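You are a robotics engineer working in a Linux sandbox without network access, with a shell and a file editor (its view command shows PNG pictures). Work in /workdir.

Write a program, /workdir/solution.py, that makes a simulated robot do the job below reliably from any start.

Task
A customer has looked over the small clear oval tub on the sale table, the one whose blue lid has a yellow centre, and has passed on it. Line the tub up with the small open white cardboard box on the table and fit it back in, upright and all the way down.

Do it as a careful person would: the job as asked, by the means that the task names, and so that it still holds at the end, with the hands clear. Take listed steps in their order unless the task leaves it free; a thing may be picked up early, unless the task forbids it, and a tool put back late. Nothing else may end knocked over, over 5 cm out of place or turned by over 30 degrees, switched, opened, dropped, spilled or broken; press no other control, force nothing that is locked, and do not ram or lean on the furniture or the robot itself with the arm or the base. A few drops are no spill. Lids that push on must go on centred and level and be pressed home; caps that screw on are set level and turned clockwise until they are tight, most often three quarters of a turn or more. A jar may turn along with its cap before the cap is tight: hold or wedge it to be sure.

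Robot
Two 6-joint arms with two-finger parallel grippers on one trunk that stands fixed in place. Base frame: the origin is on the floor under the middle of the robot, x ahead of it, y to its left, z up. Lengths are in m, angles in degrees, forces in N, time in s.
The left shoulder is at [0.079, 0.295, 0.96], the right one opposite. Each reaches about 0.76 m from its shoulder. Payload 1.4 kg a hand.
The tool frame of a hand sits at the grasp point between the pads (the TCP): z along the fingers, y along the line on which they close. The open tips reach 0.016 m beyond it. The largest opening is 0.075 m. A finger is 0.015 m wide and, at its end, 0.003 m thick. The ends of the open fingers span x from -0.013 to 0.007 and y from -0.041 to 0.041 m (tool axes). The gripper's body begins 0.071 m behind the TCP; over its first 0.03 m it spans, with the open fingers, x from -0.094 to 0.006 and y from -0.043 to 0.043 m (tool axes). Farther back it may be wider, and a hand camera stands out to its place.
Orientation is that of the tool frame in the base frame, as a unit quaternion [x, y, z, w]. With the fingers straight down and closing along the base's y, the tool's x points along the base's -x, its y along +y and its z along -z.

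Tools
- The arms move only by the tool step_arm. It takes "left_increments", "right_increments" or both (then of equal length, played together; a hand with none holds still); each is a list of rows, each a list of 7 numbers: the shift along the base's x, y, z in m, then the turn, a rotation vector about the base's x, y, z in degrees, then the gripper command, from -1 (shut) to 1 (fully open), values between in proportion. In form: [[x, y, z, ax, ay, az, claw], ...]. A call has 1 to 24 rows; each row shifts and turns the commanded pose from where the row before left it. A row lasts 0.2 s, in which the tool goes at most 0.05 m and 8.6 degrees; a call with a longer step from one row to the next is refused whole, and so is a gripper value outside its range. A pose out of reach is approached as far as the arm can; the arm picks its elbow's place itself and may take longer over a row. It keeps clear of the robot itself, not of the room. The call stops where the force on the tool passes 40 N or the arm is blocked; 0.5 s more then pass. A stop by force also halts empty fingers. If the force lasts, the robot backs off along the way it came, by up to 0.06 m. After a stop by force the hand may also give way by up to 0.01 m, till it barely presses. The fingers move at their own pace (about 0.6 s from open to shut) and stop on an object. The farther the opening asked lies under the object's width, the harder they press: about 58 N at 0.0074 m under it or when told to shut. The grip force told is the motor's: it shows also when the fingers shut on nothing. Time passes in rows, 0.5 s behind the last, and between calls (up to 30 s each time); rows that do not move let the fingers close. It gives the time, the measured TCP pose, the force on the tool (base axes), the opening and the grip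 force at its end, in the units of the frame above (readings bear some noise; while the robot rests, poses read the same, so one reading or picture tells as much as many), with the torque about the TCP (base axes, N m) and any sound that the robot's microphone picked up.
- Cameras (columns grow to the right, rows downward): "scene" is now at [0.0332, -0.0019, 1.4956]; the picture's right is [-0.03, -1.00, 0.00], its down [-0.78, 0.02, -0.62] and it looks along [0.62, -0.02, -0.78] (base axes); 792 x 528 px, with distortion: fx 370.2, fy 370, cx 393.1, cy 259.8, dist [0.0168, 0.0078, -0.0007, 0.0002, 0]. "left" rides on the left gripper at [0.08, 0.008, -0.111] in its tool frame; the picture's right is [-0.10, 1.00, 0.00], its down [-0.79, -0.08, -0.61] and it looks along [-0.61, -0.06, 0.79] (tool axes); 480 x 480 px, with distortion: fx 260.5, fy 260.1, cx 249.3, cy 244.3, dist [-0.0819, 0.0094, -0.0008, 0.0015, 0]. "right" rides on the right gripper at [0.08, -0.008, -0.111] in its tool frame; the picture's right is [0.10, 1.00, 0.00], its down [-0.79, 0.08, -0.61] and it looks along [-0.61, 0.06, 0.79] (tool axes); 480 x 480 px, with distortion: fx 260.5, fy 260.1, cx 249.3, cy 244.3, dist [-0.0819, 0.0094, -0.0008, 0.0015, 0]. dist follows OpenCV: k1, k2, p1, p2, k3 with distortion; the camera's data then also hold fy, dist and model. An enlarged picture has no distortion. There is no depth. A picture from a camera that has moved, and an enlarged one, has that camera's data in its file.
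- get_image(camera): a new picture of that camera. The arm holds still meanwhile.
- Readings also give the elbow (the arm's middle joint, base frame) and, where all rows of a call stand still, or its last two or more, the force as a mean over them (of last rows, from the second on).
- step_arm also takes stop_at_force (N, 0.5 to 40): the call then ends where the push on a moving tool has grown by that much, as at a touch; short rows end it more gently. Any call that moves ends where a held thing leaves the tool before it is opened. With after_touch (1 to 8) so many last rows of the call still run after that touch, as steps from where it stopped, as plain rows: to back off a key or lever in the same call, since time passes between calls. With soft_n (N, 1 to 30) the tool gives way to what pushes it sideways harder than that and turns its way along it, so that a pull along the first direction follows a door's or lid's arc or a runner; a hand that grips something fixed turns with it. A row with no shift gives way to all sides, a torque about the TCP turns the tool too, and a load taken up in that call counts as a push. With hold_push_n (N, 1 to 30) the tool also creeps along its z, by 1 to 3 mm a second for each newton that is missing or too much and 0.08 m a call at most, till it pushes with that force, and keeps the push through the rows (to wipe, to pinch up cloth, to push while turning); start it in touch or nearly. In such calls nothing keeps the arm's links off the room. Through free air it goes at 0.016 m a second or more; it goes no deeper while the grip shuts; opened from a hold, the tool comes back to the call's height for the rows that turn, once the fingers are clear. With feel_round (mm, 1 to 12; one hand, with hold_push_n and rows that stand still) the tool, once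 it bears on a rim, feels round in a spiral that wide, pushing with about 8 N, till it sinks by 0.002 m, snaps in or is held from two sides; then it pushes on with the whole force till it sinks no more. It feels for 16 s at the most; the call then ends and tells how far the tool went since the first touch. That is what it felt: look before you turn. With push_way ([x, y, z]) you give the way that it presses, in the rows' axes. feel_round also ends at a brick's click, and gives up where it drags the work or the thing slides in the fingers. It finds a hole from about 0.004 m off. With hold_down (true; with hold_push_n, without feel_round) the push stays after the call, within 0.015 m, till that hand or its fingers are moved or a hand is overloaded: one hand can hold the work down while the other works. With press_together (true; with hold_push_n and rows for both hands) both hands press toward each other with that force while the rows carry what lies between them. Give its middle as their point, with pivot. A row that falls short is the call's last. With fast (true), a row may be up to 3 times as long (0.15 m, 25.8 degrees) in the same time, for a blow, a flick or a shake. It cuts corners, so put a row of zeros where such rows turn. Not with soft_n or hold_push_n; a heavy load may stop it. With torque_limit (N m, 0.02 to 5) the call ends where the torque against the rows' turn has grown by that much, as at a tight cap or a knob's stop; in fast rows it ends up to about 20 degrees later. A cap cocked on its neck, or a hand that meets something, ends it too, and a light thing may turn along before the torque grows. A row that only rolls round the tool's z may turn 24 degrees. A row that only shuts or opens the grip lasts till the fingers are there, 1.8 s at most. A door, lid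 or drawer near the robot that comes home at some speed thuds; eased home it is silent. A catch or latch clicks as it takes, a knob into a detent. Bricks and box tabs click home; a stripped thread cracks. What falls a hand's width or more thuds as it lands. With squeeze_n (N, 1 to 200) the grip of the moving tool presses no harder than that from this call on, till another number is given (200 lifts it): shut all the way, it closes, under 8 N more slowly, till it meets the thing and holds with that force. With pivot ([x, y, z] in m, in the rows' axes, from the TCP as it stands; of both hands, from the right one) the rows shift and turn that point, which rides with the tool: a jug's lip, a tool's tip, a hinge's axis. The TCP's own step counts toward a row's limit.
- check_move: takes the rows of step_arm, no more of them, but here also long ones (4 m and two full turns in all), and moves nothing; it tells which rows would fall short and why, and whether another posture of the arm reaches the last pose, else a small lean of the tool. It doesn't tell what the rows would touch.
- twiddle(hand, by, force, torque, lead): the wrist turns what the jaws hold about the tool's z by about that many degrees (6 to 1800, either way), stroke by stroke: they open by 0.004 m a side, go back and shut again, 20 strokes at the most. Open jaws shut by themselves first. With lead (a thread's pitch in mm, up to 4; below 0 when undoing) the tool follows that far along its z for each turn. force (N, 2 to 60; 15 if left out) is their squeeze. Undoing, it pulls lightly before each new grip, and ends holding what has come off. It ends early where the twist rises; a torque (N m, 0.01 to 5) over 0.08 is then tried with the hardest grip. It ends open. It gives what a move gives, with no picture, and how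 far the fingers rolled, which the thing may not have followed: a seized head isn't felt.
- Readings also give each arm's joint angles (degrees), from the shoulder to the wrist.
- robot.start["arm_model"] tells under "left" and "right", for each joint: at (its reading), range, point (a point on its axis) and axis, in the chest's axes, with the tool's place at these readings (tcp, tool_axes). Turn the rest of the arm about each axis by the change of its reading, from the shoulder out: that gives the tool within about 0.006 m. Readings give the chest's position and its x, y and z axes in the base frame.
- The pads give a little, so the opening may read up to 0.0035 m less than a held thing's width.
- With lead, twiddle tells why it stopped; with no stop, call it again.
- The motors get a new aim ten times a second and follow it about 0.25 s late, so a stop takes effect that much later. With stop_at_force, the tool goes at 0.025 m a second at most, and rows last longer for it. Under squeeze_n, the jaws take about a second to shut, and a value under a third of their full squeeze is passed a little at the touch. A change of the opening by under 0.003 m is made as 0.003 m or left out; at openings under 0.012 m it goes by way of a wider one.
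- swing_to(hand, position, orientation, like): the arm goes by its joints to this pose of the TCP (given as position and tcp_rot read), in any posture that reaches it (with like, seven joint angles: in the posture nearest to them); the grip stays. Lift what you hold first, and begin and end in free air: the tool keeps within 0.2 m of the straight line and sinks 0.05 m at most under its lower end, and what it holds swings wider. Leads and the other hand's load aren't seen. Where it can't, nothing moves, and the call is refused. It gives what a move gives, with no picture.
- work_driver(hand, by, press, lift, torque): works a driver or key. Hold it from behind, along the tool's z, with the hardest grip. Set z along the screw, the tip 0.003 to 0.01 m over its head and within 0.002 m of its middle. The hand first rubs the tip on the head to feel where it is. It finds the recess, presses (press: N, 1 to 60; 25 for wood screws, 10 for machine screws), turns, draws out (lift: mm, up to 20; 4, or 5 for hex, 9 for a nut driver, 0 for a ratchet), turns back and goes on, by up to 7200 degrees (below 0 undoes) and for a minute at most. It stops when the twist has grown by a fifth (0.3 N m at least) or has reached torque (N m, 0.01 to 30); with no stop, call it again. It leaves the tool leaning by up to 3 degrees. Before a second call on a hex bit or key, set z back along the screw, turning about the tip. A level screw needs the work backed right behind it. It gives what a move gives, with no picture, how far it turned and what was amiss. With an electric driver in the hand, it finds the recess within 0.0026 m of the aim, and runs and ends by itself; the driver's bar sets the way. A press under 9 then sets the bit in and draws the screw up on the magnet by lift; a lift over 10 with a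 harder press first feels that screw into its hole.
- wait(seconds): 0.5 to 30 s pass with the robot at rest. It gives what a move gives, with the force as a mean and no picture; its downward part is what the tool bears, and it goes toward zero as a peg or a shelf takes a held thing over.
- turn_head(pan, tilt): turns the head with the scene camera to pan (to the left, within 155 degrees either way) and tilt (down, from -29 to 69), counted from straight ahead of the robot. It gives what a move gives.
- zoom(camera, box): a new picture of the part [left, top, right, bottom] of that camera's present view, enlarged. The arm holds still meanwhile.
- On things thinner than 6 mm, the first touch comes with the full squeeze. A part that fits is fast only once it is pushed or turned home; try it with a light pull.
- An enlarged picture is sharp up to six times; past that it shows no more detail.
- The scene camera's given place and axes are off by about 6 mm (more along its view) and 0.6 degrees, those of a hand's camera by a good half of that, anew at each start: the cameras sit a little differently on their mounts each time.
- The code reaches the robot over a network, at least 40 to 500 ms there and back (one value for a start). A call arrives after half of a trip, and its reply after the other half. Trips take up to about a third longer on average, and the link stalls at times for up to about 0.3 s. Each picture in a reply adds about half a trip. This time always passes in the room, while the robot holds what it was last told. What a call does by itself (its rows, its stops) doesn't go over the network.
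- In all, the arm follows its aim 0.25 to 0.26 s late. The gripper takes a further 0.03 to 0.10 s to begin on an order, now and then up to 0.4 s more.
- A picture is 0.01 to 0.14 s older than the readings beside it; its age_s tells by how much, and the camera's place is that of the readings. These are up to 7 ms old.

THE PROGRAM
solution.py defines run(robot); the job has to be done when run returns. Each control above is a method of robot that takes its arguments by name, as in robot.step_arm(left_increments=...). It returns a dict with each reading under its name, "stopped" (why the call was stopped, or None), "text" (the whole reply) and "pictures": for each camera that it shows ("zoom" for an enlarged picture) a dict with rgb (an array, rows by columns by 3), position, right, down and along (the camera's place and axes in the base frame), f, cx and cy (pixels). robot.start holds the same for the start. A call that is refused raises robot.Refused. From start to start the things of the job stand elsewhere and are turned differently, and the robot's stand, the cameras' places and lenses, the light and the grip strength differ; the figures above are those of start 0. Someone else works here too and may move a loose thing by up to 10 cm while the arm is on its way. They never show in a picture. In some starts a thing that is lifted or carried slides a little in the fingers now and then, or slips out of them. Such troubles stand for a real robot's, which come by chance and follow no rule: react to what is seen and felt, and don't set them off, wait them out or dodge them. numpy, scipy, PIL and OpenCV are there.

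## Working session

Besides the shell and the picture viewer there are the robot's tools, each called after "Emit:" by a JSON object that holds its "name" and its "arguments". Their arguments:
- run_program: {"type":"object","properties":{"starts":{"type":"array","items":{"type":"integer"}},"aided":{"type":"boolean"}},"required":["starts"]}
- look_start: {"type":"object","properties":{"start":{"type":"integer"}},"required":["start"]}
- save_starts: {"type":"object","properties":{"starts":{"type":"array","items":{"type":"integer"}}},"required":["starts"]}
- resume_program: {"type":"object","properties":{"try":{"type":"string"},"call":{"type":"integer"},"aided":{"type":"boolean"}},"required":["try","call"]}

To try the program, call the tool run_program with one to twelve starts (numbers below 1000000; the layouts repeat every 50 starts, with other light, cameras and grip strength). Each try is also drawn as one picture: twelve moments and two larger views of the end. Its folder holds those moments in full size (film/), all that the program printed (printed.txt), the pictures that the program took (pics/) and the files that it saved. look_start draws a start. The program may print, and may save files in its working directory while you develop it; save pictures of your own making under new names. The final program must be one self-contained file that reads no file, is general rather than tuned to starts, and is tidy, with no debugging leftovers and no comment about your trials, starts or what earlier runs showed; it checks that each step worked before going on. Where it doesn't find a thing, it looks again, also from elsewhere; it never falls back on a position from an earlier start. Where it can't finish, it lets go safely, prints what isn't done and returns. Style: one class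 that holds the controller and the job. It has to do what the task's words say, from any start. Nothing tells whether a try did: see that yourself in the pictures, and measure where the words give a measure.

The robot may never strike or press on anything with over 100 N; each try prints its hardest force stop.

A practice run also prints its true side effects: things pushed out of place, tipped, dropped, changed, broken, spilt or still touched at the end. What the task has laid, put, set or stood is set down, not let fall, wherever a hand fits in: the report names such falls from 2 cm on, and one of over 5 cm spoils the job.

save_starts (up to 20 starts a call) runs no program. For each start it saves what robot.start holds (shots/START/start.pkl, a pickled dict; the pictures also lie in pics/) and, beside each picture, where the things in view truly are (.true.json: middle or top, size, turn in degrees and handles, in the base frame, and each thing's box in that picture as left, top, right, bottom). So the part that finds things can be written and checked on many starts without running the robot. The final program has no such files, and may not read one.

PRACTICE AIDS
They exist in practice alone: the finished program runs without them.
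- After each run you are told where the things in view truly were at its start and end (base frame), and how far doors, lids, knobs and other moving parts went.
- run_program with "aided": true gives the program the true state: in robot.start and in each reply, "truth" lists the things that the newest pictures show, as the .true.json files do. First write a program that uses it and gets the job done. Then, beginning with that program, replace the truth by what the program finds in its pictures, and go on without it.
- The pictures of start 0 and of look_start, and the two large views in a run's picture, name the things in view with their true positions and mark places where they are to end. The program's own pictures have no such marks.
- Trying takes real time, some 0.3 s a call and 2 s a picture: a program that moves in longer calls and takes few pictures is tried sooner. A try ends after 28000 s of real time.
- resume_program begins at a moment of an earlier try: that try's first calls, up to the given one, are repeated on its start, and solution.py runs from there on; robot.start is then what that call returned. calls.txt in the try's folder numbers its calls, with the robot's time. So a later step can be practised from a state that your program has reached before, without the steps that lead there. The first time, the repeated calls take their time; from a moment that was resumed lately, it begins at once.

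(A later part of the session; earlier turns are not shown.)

View /workdir/runs/014_start27/film.png

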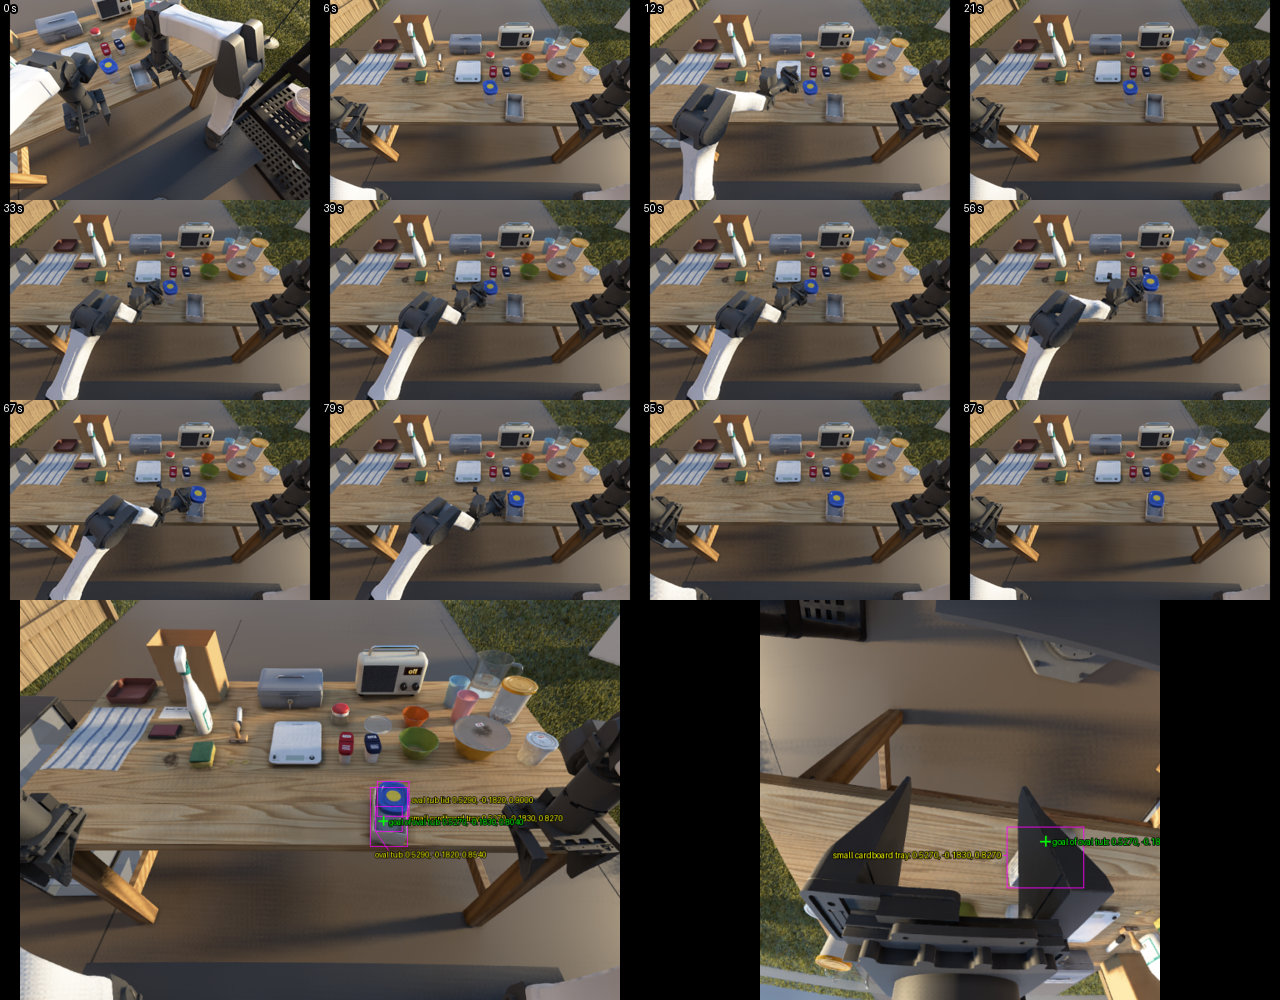

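```bash
cd /workdir && wc -l src/*.py && cat src/a_geom.py src/b_vis.py
```

```text
  159 src/a_geom.py
  321 src/b_vis.py
  391 src/c_job.py
   58 src/exp1.py
   69 src/exp2.py
   22 src/z_dev.py
 1020 total
"""Fit the clear oval tub, upright and lined up, into the small white cardboard box.

The lid is wider than the open fingers, so the hand lies on its side and pinches the lid's
overhanging rim from above and below, which it can do from any direction. The scene camera
finds the things; the working hand's own camera measures them, which also takes out the
difference between the hand's read and true pose.
"""
from itertools import product
from types import SimpleNamespace

import cv2
import numpy as np
from numpy.linalg import inv, norm
from scipy.spatial.transform import Rotation

UP = np.array([0.0, 0.0, 1.0])
HANDS = {"left": 1, "right": -1}

# The things, in metres. Sizes are half-lengths along the long, short and upright axes.
# The tub's frame lies in the middle of its lid, the box's in the middle of the box.
TABLE_Z = 0.80
LID = np.array([0.0495, 0.038, 0.008])
LID_DISC = 0.018
LID_RISE = 0.096
TUB_TOP, TUB_FOOT = (0.044, 0.034), (0.0415, 0.0315)
BOX = np.array([0.0743, 0.0418, 0.0275])
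BOX_WALL, BOX_FLOOR = 0.003, 0.004

# The gripper, in its tool frame. A finger's y counts outward from its pad.
FINGER_EDGE = np.array([[-0.004, 0.0, 0.015], [-0.042, 0.0, -0.018]])
FINGER = np.array([[0.007, 0, 0.017], [0.007, 0.004, 0.017], [-0.004, 0, 0.016],
                   [-0.01, 0.021, -0.027], [-0.01, 0.031, -0.048], [-0.015, 0, -0.06],
                   [-0.08, 0, -0.052], [-0.08, 0.031, -0.06]])
PALM = np.array([[x, y, z] for x, z in ((-0.01, -0.06), (-0.094, -0.06), (-0.01, -0.1), (-0.094, -0.1))
                 for y in (-0.047, 0.047)])
WRIST = np.array(list(product((-0.012, -0.076), (-0.03, 0.03), (-0.1, -0.26))))
MOUNT_SHIFTS = np.arange(-0.012, 0.012, 0.0002)


# ---------------------------------------------------------------- geometry

def unit(a):
    return a / (norm(a, axis=-1, keepdims=True) + 1e-12)


def ramp(x, zero, one):
    return np.clip((x - zero) / (one - zero), 0, 1)


def wrap(angle, period=180):
    return (angle + period / 2) % period - period / 2


def frame(place=(0, 0, 0), axes=np.eye(3)):
    pose = np.eye(4)
    pose[:3, :3], pose[:3, 3] = axes, place
    return pose


def about_z(angle):
    c, s = np.cos(np.radians(angle)), np.sin(np.radians(angle))
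    return np.array([[c, -s, 0], [s, c, 0], [0, 0, 1]])


def where(pose):
    return pose[:3, 3]


def yaw_of(pose):
    return np.degrees(np.arctan2(pose[1, 0], pose[0, 0]))


def lean_of(pose):
    return np.degrees(np.arccos(np.clip(pose[2, 2], -1, 1)))


def within(pose, points):
    """Points given in a frame, in that frame's parent."""
    return points @ pose[:3, :3].T + pose[:3, 3]


def stepped(pose, shift, turn=(0, 0, 0)):
    """The pose shifted, and turned by a rotation vector in degrees, along the base's axes."""
    return frame(where(pose) + shift, Rotation.from_rotvec(turn, degrees=True).as_matrix() @ pose[:3, :3])


def step_between(a, b):
    return where(b) - where(a), Rotation.from_matrix(b[:3, :3] @ a[:3, :3].T).as_rotvec(degrees=True)


def apart(a, b, distance, angle):
    shift, turn = step_between(a, b)
    return norm(shift) > distance or norm(turn) > angle


def levelled(pose):
    return frame(where(pose), about_z(yaw_of(pose)))


def between(a, b, share):
    shift, turn = step_between(a, b)
    return stepped(a, share * shift, share * turn)


def oval(a, b, power=3, n=64):
    """Points, tangents and outward normals of a rounded oval."""
    t = np.linspace(0, 2 * np.pi, n, endpoint=False)
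    r = (abs(np.cos(t)) ** power + abs(np.sin(t)) ** power) ** (-1 / power)
    ring = np.c_[a * r * np.cos(t), b * r * np.sin(t), 0 * t]
    tangent = unit(np.roll(ring, -1, 0) - np.roll(ring, 1, 0))
    return ring, tangent, np.cross(tangent, UP)


def reach_slack(hand, pose):
    """How far a pose lies inside the arm's reach, in m; a joint's degree counts 2 mm."""
    upper, fore, wrist = 0.264, 0.2522, 0.0706
    x, y, z = pose[:3, :3].T
    d = where(pose) - 0.1665 * z - 0.0439 * x - [0.06, 0.3 * HANDS[hand], 0.96]
    ahead = unit(d * [1, 1, 0])
    pitch = np.arctan2(-z[2], z @ ahead)
    r, h = d @ ahead - 0.02 - wrist * np.cos(pitch), d[2] + wrist * np.sin(pitch)
    span = np.hypot(r, h)
    if span >= upper + fore or span < 0.05:
        return min(upper + fore - span, span - 0.05)
    rise = np.arctan2(h, r) + np.arccos((upper**2 + span**2 - fore**2) / (2 * upper * span))
    elbow = np.arccos((span**2 - upper**2 - fore**2) / (2 * upper * fore)) + 0.24
    swivel = np.cos(pitch) * UP + np.sin(pitch) * ahead
    joints = np.degrees([elbow, pitch + rise - elbow, np.arcsin(z[1] * ahead[0] - z[0] * ahead[1]),
                         np.arctan2(y @ swivel, -x @ swivel)])
    return min(upper + fore - span, 0.002 * ([175, 88, 88, 118] - abs(joints)).min())


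# The way the fingers' long slanted edges face, and their point that meets the tub.
EDGE_FACING = unit(np.cross([0, 1, 0], FINGER_EDGE[1] - FINGER_EDGE[0]))
TOUCH = 0.65 * FINGER_EDGE[0] + 0.35 * FINGER_EDGE[1]


def rim_grip(roll, bearing):
    """The tool's pose in the tub's frame, with the lower finger's edge against the wall.

    `roll` (1 or -1) tells which finger is the upper one; the edge faces along `bearing`.
    """
    facing = about_z(bearing)[:, 0]
    axes = (np.array([facing, roll * UP, np.cross(facing, roll * UP)]).T
            @ np.array([EDGE_FACING, [0, 1, 0], np.cross(EDGE_FACING, [0, 1, 0])]))
    wall = oval(*TUB_TOP, n=360)[0]
    return frame(wall[np.argmin(wall @ facing)] - axes @ TOUCH, axes)


def backed(tool, back, up=0.0):
    """The tool drawn back from the rim and raised."""
    return stepped(tool, up * UP - back * tool[:3, :3] @ EDGE_FACING)


def hand_parts(opening):
    """Corner points of the two fingers, the palm and the wrist, in the tool frame."""
    return [(FINGER + [0, opening / 2, 0]) * [1, side, 1] for side in (1, -1)] + [PALM, WRIST]


# ---------------------------------------------------------------- pictures

def make_view(picture):
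    f = picture["f"]
    axes = np.array([picture["right"], picture["down"], picture["along"]]).T
    rgb = cv2.GaussianBlur(picture["rgb"].astype(np.float32), (0, 0), 0.8)
    return SimpleNamespace(
        pose=frame(picture["position"], Rotation.from_matrix(axes).as_matrix()),
        f=f, dist=np.array(picture.get("dist", np.zeros(5)), float),
        K=np.array([[f, 0, picture["cx"]], [0, picture.get("fy", f), picture["cy"]], [0, 0, 1]]),
        rgb=rgb, tones=np.log(rgb + 6), size=np.array(rgb.shape[1::-1]),
        hidden=np.zeros(rgb.shape[:2], np.float32))


def project(view, points):
    d = (points - where(view.pose)) @ view.pose[:3, :3]
    z = np.maximum(d[..., 2], 1e-3)
    x, y = d[..., 0] / z, d[..., 1] / z
    k1, k2, p1, p2, _ = view.dist
    r = np.minimum(x * x + y * y, 3)
    gain = 1 + k1 * r + k2 * r * r
    xy = np.stack([x * gain + 2 * p1 * x * y + p2 * (r + 2 * x * x),
                   y * gain + 2 * p2 * x * y + p1 * (r + 2 * y * y)], -1)
    return xy * np.diag(view.K)[:2] + view.K[:2, 2]


def ray(view, uv):
    xy = cv2.undistortPoints(np.array(uv, float).reshape(1, 1, 2), view.K, view.dist)[0, 0]
    return unit(view.pose[:3, :3] @ [*xy, 1])


def at_height(view, pose, z):
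    """The pose slid along the line of sight to a known height."""
    sight = where(pose) - where(view.pose)
    return stepped(pose, sight * (z - pose[2, 3]) / sight[2])


def sample(image, uv):
    grid = uv.reshape(-1, uv.shape[-2], 2).astype(np.float32)
    out = cv2.remap(image, grid, None, cv2.INTER_LINEAR, borderMode=cv2.BORDER_REPLICATE)
    return out.reshape(uv.shape[:-1] + image.shape[2:])


def shows(view, uv):
    return (uv > 2).all(-1) & (uv < view.size - 3).all(-1) & (sample(view.hidden, uv) < 0.5)


def hide(view, points, margin=2):
    """Mark the convex outline of these points as covering what lies behind it."""
    hull = cv2.convexHull(np.clip(project(view, points), -2000, 3000).astype(np.int32))
    cv2.fillConvexPoly(view.hidden, hull, 1)
    cv2.polylines(view.hidden, [hull], True, 1, 2 * margin)


def hide_hand(view, tool, opening, margin):
    for part in hand_parts(opening):
        hide(view, within(tool, part), margin)


def hide_tub(view, tub):
    hide(view, within(tub, np.r_[oval(*LID[:2])[0] + LID[2] * UP, oval(*TUB_FOOT)[0] - LID_RISE * UP]), 3)


# Tones are logarithms of colours, so that these differences hold in sun and shade.

def blueness(tone):
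    return tone[..., 2] - np.maximum(tone[..., 0], tone[..., 1])


def yellowness(tone):
    return np.minimum(tone[..., 0], tone[..., 1]) - tone[..., 2]


def warmth(tone):
    return tone[..., 0] - tone[..., 2]


def finger_evidence(view, tool, opening):
    """Edge strength along both fingers' slanted edges for each sideways mount shift."""
    line = np.linspace(*FINGER_EDGE, 24)[5:]
    rows = []
    for side in (1, -1):
        points = line + (side * opening / 2 + MOUNT_SHIFTS)[:, None, None] * [0, 1, 0]
        a, b = (sample(view.tones, project(view, within(tool, points + [0, d, 0]))).mean(-1)
                for d in (-0.0005, 0.0005))
        rows.append(abs(np.clip(a - b, -0.3, 0.3).mean(1)))
    return np.array(rows)


def mount_shift(evidence):
    """How far sideways the fingers appear from where the camera's given place puts them."""
    gap = MOUNT_SHIFTS[:, None] - MOUNT_SHIFTS
    score = (evidence[0][:, None] + evidence[1]) * (abs(gap - 0.003) < 0.005)
    return MOUNT_SHIFTS[list(np.unravel_index(score.argmax(), score.shape))].mean()


# ---------------------------------------------------------------- searching the table

CELL = 0.004
GROUND = np.stack(np.meshgrid(np.arange(0.3, 0.95, CELL), np.arange(-0.6, 0.6, CELL)), -1)
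PATCH = np.stack(np.meshgrid(*[np.arange(-26, 27) * CELL] * 2), -1)


def from_above(view, z):
    """The picture's colours laid out on the level z, and where the picture has any."""
    uv = project(view, np.dstack([GROUND, np.full(GROUND.shape[:2], z)]))
    return sample(view.tones, uv), shows(view, uv)


def mean_over(values, patch):
    return cv2.filter2D(values.astype(np.float32), -1, patch / patch.sum(), borderType=cv2.BORDER_CONSTANT)


def peaks(score, least, count):
    """The cells of the highest hills of a score map, at least 6 cm apart."""
    score, found = score.copy(), []
    while len(found) < count and score.max() > least:
        found.append(np.unravel_index(score.argmax(), score.shape))
        score[norm(GROUND - GROUND[found[-1]], axis=-1) < 0.06] = 0
    return found


def lid_guesses(view):
    """Places where a yellow spot lies in a blue ring."""
    colours, seen = from_above(view, TABLE_Z + LID_RISE + LID[2])
    radius = norm(PATCH, axis=-1)
    spot = mean_over(ramp(yellowness(colours), 0.1, 0.5) * seen, radius < 0.013)
    ring = mean_over(ramp(blueness(colours), 0.15, 0.4) * seen, abs(radius - 0.028) < 0.006)
    return [frame([*GROUND[cell], TABLE_Z + LID_RISE]) for cell in peaks(spot * ring, 0.4, 2)]


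def box_guesses(view):
    """Poses where a grey rectangle of the box's size lies on the warm wood."""
    colours, seen = from_above(view, TABLE_Z + 2 * BOX[2])
    wood = np.percentile(warmth(colours)[seen], 60)
    grey = ramp(wood - warmth(colours), 0.2, 0.45) * ramp(blueness(colours), 0.4, 0.3) * seen
    yaws, scores = range(0, 180, 10), []
    for yaw in yaws:
        beyond = (abs(PATCH @ about_z(yaw)[:2, :2]) - BOX[:2]).max(-1)
        scores.append(mean_over(grey, beyond < 0) - mean_over(grey, abs(beyond - 0.009) < 0.006))
    best = np.argmax(scores, 0)
    return [frame([*GROUND[cell], TABLE_Z + BOX[2]], about_z(yaws[best[cell]]))
            for cell in peaks(np.max(scores, 0), 0.25, 4)]


# ---------------------------------------------------------------- outline models
# A shape gives its edges as seen from an eye in its own frame (points, tangents, outward
# hints, kinds) and rates how well the colours inside and outside an edge suit its kind.

def join_edges(parts):
    columns = [np.concatenate([np.broadcast_to(part[i], part[0].shape) for part in parts])
               for i in range(3)]
    return (*columns, np.concatenate([np.full(len(part[0]), part[3]) for part in parts]))


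def drum_edges(eye, top, foot, kinds, count):
    """The outline of an upright oval drum; `top` and `foot` are (half-sizes, height)."""
    (high, tangent, normal), low = oval(*top[0]), oval(*foot[0])[0] + foot[1] * UP
    high = high + top[1] * UP
    facing = (np.cross(tangent, unit(high - low)) * unit(eye - low)).sum(1)
    near = facing > 0.1
    far = facing < -0.1 if eye[2] > top[1] else near
    parts = [(low[near], tangent[near], -UP, kinds[0])]
    for i in np.nonzero(facing * np.roll(facing, -1) < 0)[0]:
        j = (i + 1) % len(low)
        a, b = (ring[i] + (ring[j] - ring[i]) * facing[i] / (facing[i] - facing[j]) for ring in (low, high))
        parts.append((np.linspace(a, b, count + 2)[1:-1], unit(b - a), normal[i], kinds[1]))
    return parts, (high[far], tangent[far], UP, kinds[0])


def lid_parts(eye):
    parts, top = drum_edges(eye, (LID[:2] - 0.0004, LID[2]), (LID[:2], 0.0005 - LID[2]), ("outline", "side"), 7)
    parts.append(top)
    if unit(eye)[2] > 0.2:
        ring, tangent, normal = oval(LID_DISC, LID_DISC, 2, 24)
        parts.append((ring + (LID[2] + 0.0004) * UP, tangent, normal, "disc"))
    return parts


def lid_edges(eye):
    return join_edges(lid_parts(eye))


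def tub_edges(eye):
    wall = drum_edges(eye, (TUB_TOP, -0.015), (TUB_FOOT, -LID_RISE), ("veil", "veil"), 18)[0]
    return join_edges(lid_parts(eye) + wall)


def tub_match(inner, middle, outer, kind):
    change = norm(inner - outer, axis=-1)
    blue = ramp(blueness(inner) - blueness(outer), 0.05, 0.3) * ramp(blueness(inner), 0.05, 0.25)
    disc = ramp(yellowness(inner) - yellowness(outer), 0.1, 0.5) * ramp(yellowness(inner), -0.1, 0.1)
    greyer = ramp(abs(warmth(outer) + 0.15) - abs(warmth(inner) + 0.15), 0.02, 0.12)
    return np.select([kind == "disc", kind == "side", kind == "veil"],
                     [disc, np.maximum(blue, 0.6 * ramp(change, 0.1, 0.5)),
                      np.maximum(greyer, 0.4 * ramp(change, 0.05, 0.25))], blue)


def inside_seen(eye, points):
    """Those of these points in the box that the eye sees well over its rim."""
    sight = eye - points
    crossing = (points + sight * (BOX[2] - points[:, 2:]) / sight[:, 2:])[:, :2]
    opening = BOX[:2] - BOX_WALL
    clear = (abs(crossing) < opening - 0.006) | (crossing * eye[:2] < 0) | (abs(eye[:2]) < opening)
    return points[clear.all(1)]


def box_edges(eye):
    sides = np.array([[1.0, 0, 0], [0, 1, 0], [-1, 0, 0], [0, -1, 0]])
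    front = sides @ eye > abs(sides) @ BOX
    top = BOX[2] * UP
    parts = []
    for i, out in enumerate(sides):
        along = sides[(i + 1) % 4]
        depth, length = abs(out) @ BOX, abs(along) @ BOX
        line = np.arange(0.005 - length, length - 0.004, 0.005)[:, None] * along + depth * out
        inner = line - BOX_WALL * out
        corner = depth * out + length * along + np.linspace(-0.023, 0.023, 10)[:, None] * UP
        if front[i]:
            parts += [(line - top, along, -UP, "outline"), (inner + top, along, -out, "rim")]
        else:
            parts += [(line + top, along, out, "outline"),
                      (inside_seen(eye, inner - top + BOX_FLOOR * UP), along, UP, "crease")]
        if front[i] != front[(i + 1) % 4]:
            parts.append((corner, UP, along if front[i] else out, "outline"))
        elif not front[i]:
            parts.append((inside_seen(eye, corner - BOX_WALL * (out + along)), UP, along - out, "crease"))
    return join_edges(parts)


def box_match(inner, middle, outer, kind):
    """Card holds more blue than wood in any light, and its creases lie in shade."""
    warm_in, warm_out, drop = warmth(inner), warmth(outer), inner[..., 2] - outer[..., 2]
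    outline = (ramp(warm_out - warm_in, 0.03, 0.25) * ramp(drop, -0.15, 0.1)
               * ramp(warm_in, 0.6, 0.4) * ramp(warm_out, -0.1, 0.15))
    rim = ramp(drop, 0.02, 0.3) * ramp(warm_in, 0.5, 0.3) * ramp(warm_out, 0.35, 0.15)
    crease = (ramp((np.minimum(inner, outer) - middle)[..., 2], -0.02, 0.15)
              * ramp(np.maximum(warm_in, warm_out), 0.35, 0.15))
    return np.select([kind == "outline", kind == "rim"], [outline, rim], crease)


LID_SHAPE = SimpleNamespace(edges=lid_edges, match=tub_match)
TUB_SHAPE = SimpleNamespace(edges=tub_edges, match=tub_match)
BOX_SHAPE = SimpleNamespace(edges=box_edges, match=box_match)


def outline_in(view, shape, pose):
    """The shape's edge points in space, their pixels, outward pixel normals and kinds."""
    points, tangents, hints, kind = shape.edges(where(inv(pose) @ view.pose))
    uv = project(view, within(pose, points))
    normal = unit((project(view, within(pose, points + 1e-3 * tangents)) - uv)[:, ::-1] * [1, -1])
    outward = project(view, within(pose, points + 1e-3 * hints)) - uv
    return within(pose, points), uv, normal * np.sign((outward * normal).sum(1))[:, None], kind


def pixels_per_metre(view, pose):
    return view.f / norm(where(pose) - where(view.pose))


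def match_at(view, shape, uv, normal, kind, gap, scale):
    """How well the colours `gap` metres to either side of these pixels suit the edges."""
    aside = np.maximum(np.where(kind == "crease", 0.005, gap) * scale, 1.3)[:, None] * normal
    return shape.match(*(sample(view.tones, uv + side * aside) for side in (-1, 0, 1)), kind)


def leeway(shift, turn):
    return np.r_[shift * np.ones(3), np.radians(turn) * np.ones(3)]


def search(view, shape, start, shift, turn, seed):
    """Try thousands of poses around the start, breed the best, and give the winner."""
    random, spread = np.random.default_rng(seed), leeway(shift, turn)
    tries = random.normal(0, 1.2, (4000, 6)) * spread
    lead = np.zeros(6)
    for gap, scatter in zip((0.005, 0.003, 0.002, 0.0015), (0.35, 0.2, 0.1, 0)):
        pose = stepped(start, lead[:3], np.degrees(lead[3:]))
        points, _, normal, kind = outline_in(view, shape, pose)
        turns = (Rotation.from_rotvec(tries[:, 3:]) * Rotation.from_rotvec(-lead[3:])).as_matrix()
        uv = project(view, (points - where(pose)) @ turns.transpose(0, 2, 1) + where(start) + tries[:, None, :3])
        match = match_at(view, shape, uv, normal, kind, gap, pixels_per_metre(view, pose))
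        score = ((match - 0.15) * shows(view, uv)).sum(1) - 0.5 * ((tries / spread) ** 2).sum(1)
        best = tries[np.argsort(-score)[:25]]
        lead = best[0]
        tries = np.r_[best, np.repeat(best, 40, 0) + random.normal(0, scatter, (1000, 6)) * spread]
    return stepped(start, lead[:3], np.degrees(lead[3:]))


def align(view, shape, start, shift, turn, first=0.003):
    """Pull the outline onto the picture's edges, within a leeway of `shift` and `turn`.

    Gives the pose and the share of the visible outline that found an edge.
    """
    pose, prior, scale = start, 1 / leeway(shift, turn) ** 2, pixels_per_metre(view, start)
    for width in np.geomspace(first, 0.0005, 7):
        sigma = max(1.0, width * scale)
        points, uv, normal, kind = outline_in(view, shape, pose)
        steps = np.arange(-4 * sigma - 2, 4 * sigma + 2.1, 0.5)
        line = uv + steps[:, None, None] * normal
        slope = norm(sample(view.rgb, line + 0.6 * normal) - sample(view.rgb, line - 0.6 * normal), axis=2)
        crest = (slope >= np.roll(slope, 1, 0)) & (slope >= np.roll(slope, -1, 0))
        match = (match_at(view, shape, line, normal, kind, 0.001, scale) * shows(view, line)
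                 * np.where(kind == "crease", 0.2, crest * ramp(slope, 1, 8)))
        seen = shows(view, uv)
        motions = [*np.eye(3), *(np.cross(axis, points - where(pose)) for axis in np.eye(3))]
        J = np.stack([((project(view, points + 1e-4 * m) - uv) * normal).sum(1) / 1e-4 for m in motions], 1)
        moved, turned = step_between(start, pose)
        drift, x = np.r_[moved, np.radians(turned)], np.zeros(6)
        for _ in range(6):
            pull = match * np.exp(-0.5 * ((steps[:, None] - J @ x) / sigma) ** 2)
            mass = pull.sum(0)
            weight = seen * mass / (mass + 0.2) / (2 * sigma**2)
            x = np.linalg.solve(J.T @ (J * weight[:, None]) + np.diag(prior),
                                J.T @ (weight * (steps @ pull) / (mass + 1e-9)) - prior * drift)
        pose = stepped(pose, x[:3], np.degrees(x[3:]))
    return pose, (seen * np.minimum(mass / 0.5, 1)).sum() / max(seen.sum(), 0.4 * len(seen))


def locate(view, shape, start, shift, turn):
    """The best of three searches for the shape around the start: its pose and score."""
    found = (search(view, shape, start, shift, turn, seed) for seed in range(3))
    return max((align(view, shape, pose, shift, turn) for pose in found), key=lambda fit: fit[1])
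```

```bash
cd /workdir && cat src/c_job.py src/z_dev.py mk.sh dev.py
```

```text
# ---------------------------------------------------------------- planning

HOVER, ENTRY = 0.08, 0.064
STAND_OFF = 0.025
GAPE, RELEASE, PINCH = 0.038, 0.034, 30
FINGERS_DOWN = np.diag([-1.0, 1, -1])
PARK = {"left": frame([0.25, 0.45, 1.02], FINGERS_DOWN), "right": frame([0.27, -0.38, 1.02], FINGERS_DOWN)}


def look_pose(tool):
    """Where the hand's camera sees the lid from above, clear of the fingers."""
    return stepped(backed(tool, 0.02, 0.12), -0.03 * tool[:3, 2])


def seat_in(box, flip, height=0.0):
    """The tub's pose when it is lined up with the box, this high over its floor."""
    return box @ frame((BOX_FLOOR + LID_RISE - BOX[2] + height) * UP, about_z(flip))


def is_seated(tub, box):
    off = inv(seat_in(box, 0)) @ tub
    return (abs(where(off)) < [0.036, 0.014, 0.015]).all() and abs(wrap(yaw_of(off))) < 9 and lean_of(off) < 6


def box_gap(tool, box):
    """How far the hand's low parts stay from the box, seen from above."""
    low = np.concatenate([np.linspace([-0.01, 0, z], [-0.094, 0, z], 5) for z in (-0.05, -0.075, -0.1)])
    return (abs(within(inv(box) @ tool, low)[:, :2]) - BOX[:2]).max(1).min()


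def rate_carry(hand, pick, put):
    """The least reach to spare on the way from one grip pose to the other."""
    ways = [put, backed(put, STAND_OFF)]
    ways += [stepped(between(pick, put, share), HOVER * UP) for share in np.linspace(0, 1, 6)]
    return min(reach_slack(hand, pose) for pose in ways)


def plan_move(tub, box):
    """Choose the hand, the place on the rim and the way round that leave the most room."""
    plans = []
    for hand, roll, bearing in product(HANDS, (1, -1), range(0, 360, 10)):
        grip = rim_grip(roll, bearing)
        pick = tub @ grip
        slack = min(reach_slack(hand, pose) for pose in (pick, backed(pick, STAND_OFF), look_pose(pick)))
        if slack < 0.005:
            continue
        clear = min(box_gap(backed(pick, back), box) for back in (0, STAND_OFF))
        for flip in (0, 180):
            put = seat_in(box, flip) @ grip
            spare = min(slack, rate_carry(hand, pick, put))
            beyond = max(within(pose, PALM)[:, 0].max() - (pose @ inv(grip))[0, 3] for pose in (pick, put))
            merit = (min(spare, 0.03) + 0.1 * spare + 0.003 * np.cos(np.radians(4 * bearing))
                     - max(0.02 - clear, 0) - 0.2 * max(beyond - 0.02, 0))
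            if spare > 0.005:
                plans.append(SimpleNamespace(hand=hand, grip=grip, flip=flip, merit=merit, info=(roll, bearing, spare, clear, beyond)))
    return max(plans, key=lambda plan: plan.merit, default=None)


# ---------------------------------------------------------------- the job

class Setback(Exception):
    """A step did not work out."""


class TubIntoBox:
    """Controller and job. All poses count in the frame in which the scene camera sees them."""

    def __init__(self, robot):
        self.robot = robot
        self.now = dict(robot.start)
        self.arms = {}
        for self.hand in HANDS:
            view = make_view(robot.start["pictures"][self.hand])
            self.arms[self.hand] = SimpleNamespace(
                claw=1.0, mount=inv(self.read) @ view.pose,
                evidence=finger_evidence(view, self.read, self.opening))
        self.offset, self.twist = np.zeros(3), np.eye(4)
        self.scene = self.grip = self.taken_from = None
        self.holding = False

    # ------------------------------------------------------------ the working hand

    @property
    def arm(self):
        return self.arms[self.hand]

    @property
    def opening(self):
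        return self.now[self.hand + "_grip_width"]

    @property
    def read(self):
        axes = Rotation.from_quat(self.now[self.hand + "_tcp_rot"]).as_matrix()
        return frame(self.now[self.hand + "_position"], axes)

    @property
    def tool(self):
        """The read pose, corrected by what the cameras have shown."""
        return stepped(self.read @ self.twist, self.offset)

    @property
    def carried(self):
        return self.tool @ inv(self.grip)

    def correct(self, believed, true):
        """Move the belief about the tool along with a thing from `believed` to `true`."""
        tool = true @ inv(believed) @ self.tool
        self.offset = where(tool) - where(self.read)
        self.twist = frame(axes=self.read[:3, :3].T @ tool[:3, :3])

    def take_reply(self, reply):
        self.now.update(reply)
        if self.holding and self.opening < 0.008:
            self.holding = False
            raise Setback("the tub slipped out of the fingers")
        if reply["stopped"]:
            raise Setback(f"the arm stopped: {reply['stopped']}")

    def step(self, shift, turn, pace=0.03, **options):
        count = int(np.ceil(max(norm(shift) / pace, norm(turn) / (250 * pace), 1)))
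        row = [*(np.r_[shift, turn] / count).tolist(), self.arm.claw]
        for done in range(0, count, 24):
            rows = {self.hand + "_increments": [row] * min(24, count - done)}
            self.take_reply(self.robot.step_arm(**rows, **options))

    def move(self, goal, pace=0.03):
        self.step(*step_between(self.tool, goal), pace)

    def creep(self, goal, stride=0.012):
        """Go in a straight line, taking out the arm's sag at every stride."""
        start = self.tool
        count = int(np.ceil(norm(where(goal) - where(start)) / stride))
        for i in range(count):
            self.move(between(start, goal, (i + 1) / count), max(0.005, stride / 4))

    def settle(self, goal, near=0.0015):
        """Trim the pose by the readings, asking for more where friction holds the arm."""
        gain = 1
        for _ in range(10):
            before = self.tool
            if not apart(before, goal, near, 700 * near):
                return
            shift, turn = step_between(before, goal)
            self.step(shift * max(1, min(gain, 0.005 / norm(shift))), turn, 0.005)
            gain = 2 * gain if (where(self.tool) - where(before)) @ shift < 0.3 * shift @ shift else 1
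        if apart(self.tool, goal, 0.008, 5):
            raise Setback("the hand does not get where it should")

    def swing(self, goal):
        """Go a long way by the joints; the corrections hold only near where they were made."""
        self.offset, self.twist = np.zeros(3), np.eye(4)
        self.take_reply(self.robot.swing_to(hand=self.hand, position=where(goal).tolist(),
                                            orientation=Rotation.from_matrix(goal[:3, :3]).as_quat().tolist()))

    def set_fingers(self, opening):
        self.arm.claw = opening / 0.0375 - 1
        self.step(np.zeros(3), np.zeros(3), squeeze_n=PINCH)

    # ------------------------------------------------------------ the scene camera

    def picture(self, camera):
        return make_view(self.robot.get_image(camera=camera)["pictures"][camera])

    def close_up(self, pose, radius):
        size = self.scene.size
        half = radius * pixels_per_metre(self.scene, pose) / size[1] * size
        middle = np.clip(project(self.scene, where(pose)), half, size - half)
        part = np.r_[middle - half, middle + half].round().astype(int).tolist()
        return make_view(self.robot.zoom(camera="scene", box=part)["pictures"]["zoom"])

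    def find_tub(self):
        for guess in lid_guesses(self.scene):
            view = self.close_up(guess, 0.09)
            fits = [align(view, LID_SHAPE, guess @ frame(axes=about_z(yaw)), 0.02, [4, 4, 20], 0.005)
                    for yaw in range(0, 180, 30)]
            tub, score = align(view, LID_SHAPE, max(fits, key=lambda fit: fit[1])[0], 0.02, 4)
            say('scene tub', score, where(tub) * 1e3, yaw_of(tub), lean_of(tub))
            if score > 0.7:
                return levelled(tub) if lean_of(tub) < 3 else tub
        return None

    def find_box(self, tub):
        for guess in box_guesses(self.scene):
            view = self.close_up(guess, 0.13)
            if tub is not None:
                hide_tub(view, tub)
            box = locate(view, BOX_SHAPE, guess, [0.02, 0.02, 0.003], [0.4, 0.4, 10])[0]
            box, score = align(view, BOX_SHAPE, levelled(box), 0.02, [0.5, 0.5, 3])
            say('scene box', score, where(box) * 1e3, yaw_of(box))
            if score > 0.6:
                return levelled(box)
        return None

    def survey(self):
        """Find the tub and the box, turning the head until both show."""
        for pan, tilt in ((0, 50), (25, 55), (-25, 55), (0, 40), (0, 65)):
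            self.now.update(self.robot.turn_head(pan=pan, tilt=tilt))
            self.scene = self.picture("scene")
            tub = self.find_tub()
            box = self.find_box(tub)
            if tub is not None and box is not None:
                # Distances are judged by size; two things on one table judge its height better.
                step = (tub[2, 3] - LID_RISE) - (box[2, 3] - BOX[2])
                return tub, at_height(self.scene, box, box[2, 3] + step / 2) if abs(step) < 0.012 else box
        raise Setback("the tub and the box are not both to be seen")

    def sight_lid(self, guess):
        """Measure the lid while the hand is at it."""
        view = self.close_up(guess, 0.09)
        lid = locate(view, LID_SHAPE, guess, 0.012, 4)[0]
        hide_hand(view, lid @ self.grip if self.holding else self.tool, self.opening, 16)
        lid, score = align(view, LID_SHAPE, lid, 0.02, 4)
        d = step_between(guess, lid); say('lid', score, d[0] * 1e3, d[1], self.opening)
        if score < 0.7:
            raise Setback("the lid is not where it should be")
        return lid

    # ------------------------------------------------------------ the hand's camera

    def hand_view(self):
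        view = self.picture(self.hand)
        if self.opening > 0.03:
            self.arm.evidence += finger_evidence(view, view.pose @ inv(self.arm.mount), self.opening)
        view.pose = self.tool @ frame([0, -mount_shift(self.arm.evidence), 0]) @ self.arm.mount
        hide_hand(view, self.tool, self.opening, 4)
        return view

    def aim_from_above(self, tub):
        seen, score = locate(self.hand_view(), LID_SHAPE, tub, 0.02, 4)
        d = step_between(tub, seen); say('look', score, d[0] * 1e3, d[1])
        if score < 0.7 or apart(seen, tub, 0.065, 15):
            raise Setback("the tub is not where it was")
        self.correct(seen, tub)

    def aim_from_beside(self, tub, axes=1):
        """Correct the tool's place, along the given axes, by the rim in front of the fingers."""
        seen, score = align(self.hand_view(), TUB_SHAPE, tub, 0.005, [1, 1, 2], 0.004)
        d = step_between(tub, seen); say('track', score, d[0] * 1e3, d[1])
        if score < 0.45:
            raise Setback("the tub is not in front of the fingers")
        self.offset = self.offset + axes * (where(tub) - where(seen))

    def box_is_below(self, box):
        """Whether the hand's camera shows the box under the tub, where it is thought to be."""
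        view = self.hand_view()
        tub = locate(view, TUB_SHAPE, self.carried, 0.005, 2)[0]
        hide_tub(view, tub)
        seen, score = locate(view, BOX_SHAPE, box, 0.008, 3)
        off = within(inv(seen) @ tub, -LID_RISE * UP) - within(inv(box) @ self.carried, -LID_RISE * UP)
        say('below', score, off * 1e3, step_between(box, seen)[1])
        return score > 0.55 and (abs(off) < [0.02, 0.008, 0.01]).all()

    # ------------------------------------------------------------ the steps

    def approach(self, tub):
        """Bring the open fingers level with the rim, a little short of it."""
        pick = tub @ self.grip
        self.set_fingers(GAPE)
        self.swing(stepped(look_pose(pick), 0.05 * UP))
        for _ in range(2):
            self.move(look_pose(pick))
            self.aim_from_above(tub)
        self.move(backed(pick, STAND_OFF, 0.06))
        self.aim_from_beside(tub)
        self.creep(backed(pick, STAND_OFF), 0.02)
        self.settle(backed(pick, STAND_OFF), 0.002)
        self.aim_from_beside(tub)

    def pinch(self, tub):
        """Edge forward until the lower finger nudges the tub, then shut on the rim."""
        pick = tub @ self.grip
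        still = at_height(self.scene, self.sight_lid(tub), tub[2, 3])
        if apart(still, tub, 0.008, 6):
            raise Setback("the tub has been moved")
        for gap in np.arange(0.009, -0.02, -0.003):
            self.creep(backed(pick, gap), 0.008)
            self.settle(backed(pick, gap), 0.0012)
            lid = at_height(self.scene, self.sight_lid(still), tub[2, 3])
            pushed = (where(lid) - where(still)) @ pick[:3, :3] @ EDGE_FACING
            say('gap', gap, 'pushed', pushed * 1e3)
            if pushed > 0.0012:
                self.set_fingers(0)
                say('shut', self.opening)
                if 0.012 < self.opening < 0.02:
                    self.holding, self.taken_from = True, levelled(lid)
                    self.correct(self.carried, lid)
                    return
                self.set_fingers(GAPE)
                still = lid
            self.aim_from_beside(tub, UP)
        raise Setback("the fingers do not catch the rim")

    def rise(self):
        """Lift the tub straight up until it would clear the box."""
        self.creep(stepped(self.tool, (self.taken_from[2, 3] + HOVER - self.carried[2, 3]) * UP), 0.03)
        self.correct(self.carried, self.sight_lid(self.carried))

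    def carry_over(self, spot):
        """Carry the lifted tub over a spot, and steer it until it hangs just above."""
        self.creep(stepped(spot, HOVER * UP) @ self.grip, 0.07)
        self.correct(self.carried, self.sight_lid(self.carried))
        goal = stepped(spot, ENTRY * UP)
        for _ in range(6):
            self.creep(stepped(goal, max(self.carried[2, 3] - goal[2, 3], 0) * UP) @ self.grip)
            self.settle(goal @ self.grip)
            self.correct(self.carried, self.sight_lid(self.carried))
            if not apart(self.carried, goal, 0.003, 1.5):
                return
        if apart(self.carried, goal, 0.005, 3):
            raise Setback("the tub does not line up")

    def lower(self, spot):
        """Let the tub down on a spot; if it catches on the way, lift it again and tell."""
        for height in (0.044, 0.022, 0.008, -0.001):
            self.creep(stepped(spot, height * UP) @ self.grip, 0.008)
            lid = self.sight_lid(self.carried)
            if height > 0 and apart(lid, stepped(spot, height * UP), 0.009, 5):
                self.rise()
                return False
            self.correct(self.carried, between(self.carried, lid, 0.6))
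        self.holding = False
        return True

    def put_in(self, box, flip):
        confirmed = False
        for _ in range(3):
            seat = seat_in(box, flip)
            self.carry_over(seat)
            if (self.box_is_below(box) or confirmed) and self.lower(seat):
                return
            self.rise()
            self.creep(stepped(self.taken_from, HOVER * UP) @ self.grip, 0.07)
            self.scene = self.picture("scene")
            again = self.find_box(self.carried)
            if again is None:
                raise Setback("the box does not show while the tub is held")
            again = at_height(self.scene, again, box[2, 3])
            again = levelled(again) @ frame(axes=about_z(180 * (again[:3, 0] @ box[:3, 0] < 0)))
            confirmed, box = not apart(again, box, 0.004, 3), again
            if rate_carry(self.hand, self.taken_from @ self.grip, seat_in(box, flip) @ self.grip) < 0.005:
                raise Setback("the box is out of this hand's reach now")
        raise Setback("the tub catches on the box")

    def withdraw(self):
        """Stand the tub back if it is still held, let go, and take the hand out of the way."""
        if self.holding:
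            self.rise()
            self.carry_over(self.taken_from)
            if not self.lower(self.taken_from):
                raise Setback("there is no free place to stand the tub")
        if self.opening < RELEASE - 0.005:
            self.set_fingers(RELEASE)
        tool = self.tool
        if tool[2, 3] < 1.0:
            self.creep(backed(tool, STAND_OFF))
            self.move(backed(tool, STAND_OFF, 0.06))
            self.move(stepped(look_pose(tool), (1.07 - look_pose(tool)[2, 3]) * UP))
        self.swing(PARK[self.hand])

    def transfer(self, tub, box):
        plan = plan_move(tub, box)
        if plan is None:
            raise Setback("no hand reaches both the tub and the box")
        say('plan', plan.hand, plan.flip, np.round(np.array(plan.info) * [1, 1, 1e3, 1e3, 1e3]))
        self.hand, self.grip = plan.hand, plan.grip
        try:
            self.approach(tub)
            self.pinch(tub)
            self.rise()
            self.put_in(box, plan.flip)
        except (Setback, self.robot.Refused) as trouble:
            print(f"Starting over: {trouble}.")
        self.withdraw()

    def run(self):
        try:
            for self.hand in HANDS:
                self.move(PARK[self.hand])
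            for tries_left in range(5, -1, -1):
                tub, box = self.survey()
                if is_seated(tub, box):
                    say('end')
                    print("Done: the tub stands lined up in the box.")
                    return
                if tries_left:
                    self.transfer(tub, box)
            print("Not done: the tub does not stand in the box.")
        except (Setback, self.robot.Refused) as trouble:
            print(f"Not done: {trouble}.")


import pickle,sys,traceback
LOG=[];TRUTH={}
np.set_printoptions(suppress=True,linewidth=200,precision=1)
def rel():
    t,l,b=(TRUTH.get(k) for k in('oval tub','oval tub lid','small cardboard tray'))
    if not(t and l and b): return ''
    R=about_z(b['yaw']+90); f=lambda a:((np.array(a['centre'])-b['centre'])@R*1e3).round().astype(int)
    return f"|| tub{f(t)} lid{f(l)} yaw {wrap(t['yaw']-b['yaw']-90):.0f} tilt {t['tilt']} b{b['centre'][0]*1e3:.0f},{b['centre'][1]*1e3:.0f}"
def say(*a):
    print(f'[{len(LOG)}]',*[round(float(x),4) if isinstance(x,(float,np.floating)) else x for x in a],rel())
class Spy:
    def __init__(s,r): s.r=r; s.start=r.start; s.Refused=r.Refused; s.keep('start',{},r.start)
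    def keep(s,n,k,o):
        TRUTH.update({t['name']:t for t in o.get('truth',[])}); LOG.append((n,k,o))
        if o.get('stopped'): say('STOPPED',n,o['stopped'])
        return o
    def __getattr__(s,n): return lambda **k:s.keep(n,k,getattr(s.r,n)(**k))
def run(robot):
    sys.stdout=open('out.txt','w',buffering=1)
    try: TubIntoBox(Spy(robot)).run()
    except Exception: traceback.print_exc(file=sys.stdout)
    finally: pickle.dump(LOG,open('log.pkl','wb'))
cd /workdir; cat src/a_geom.py src/b_vis.py src/c_job.py src/z_dev.py > solution.py; python -c "import solution"
exec(open('/workdir/src/a_geom.py').read()+open('/workdir/src/b_vis.py').read())
import pickle,glob,json,time,sys
from mont import mont
from reach import layout
np.set_printoptions(suppress=True,linewidth=200,precision=3)
def draw(v,items,scale=2,gamma=.7):
    im=(255*(np.clip(v.rgb[...,::-1],0,255)/255.)**gamma).astype(np.uint8); im=cv2.resize(im,None,fx=scale,fy=scale,interpolation=cv2.INTER_CUBIC)
    for sh,T,col in items:
        _,uv,n,k=outline_in(v,sh,T); ok=shows(v,uv)
        for u,o in zip(uv,ok):
            if o: cv2.circle(im,tuple(np.round((u+.5)*scale-.5).astype(int)),1,col,-1)
    return im
def hv(r):
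    v=make_view(r['pic']); v.pose=r['pose']; v.tool=r['tool']
    for part in hand_parts(r['opening']): hide(v,within(v.tool,part),4)
    return v
def upr(im,v): return cv2.rotate(im,cv2.ROTATE_90_COUNTERCLOCKWISE if v.pose[2,0]>0 else cv2.ROTATE_90_CLOCKWISE)
def tp(T,n):
    t=T[n]; return np.array(t['centre']),t['yaw']
```

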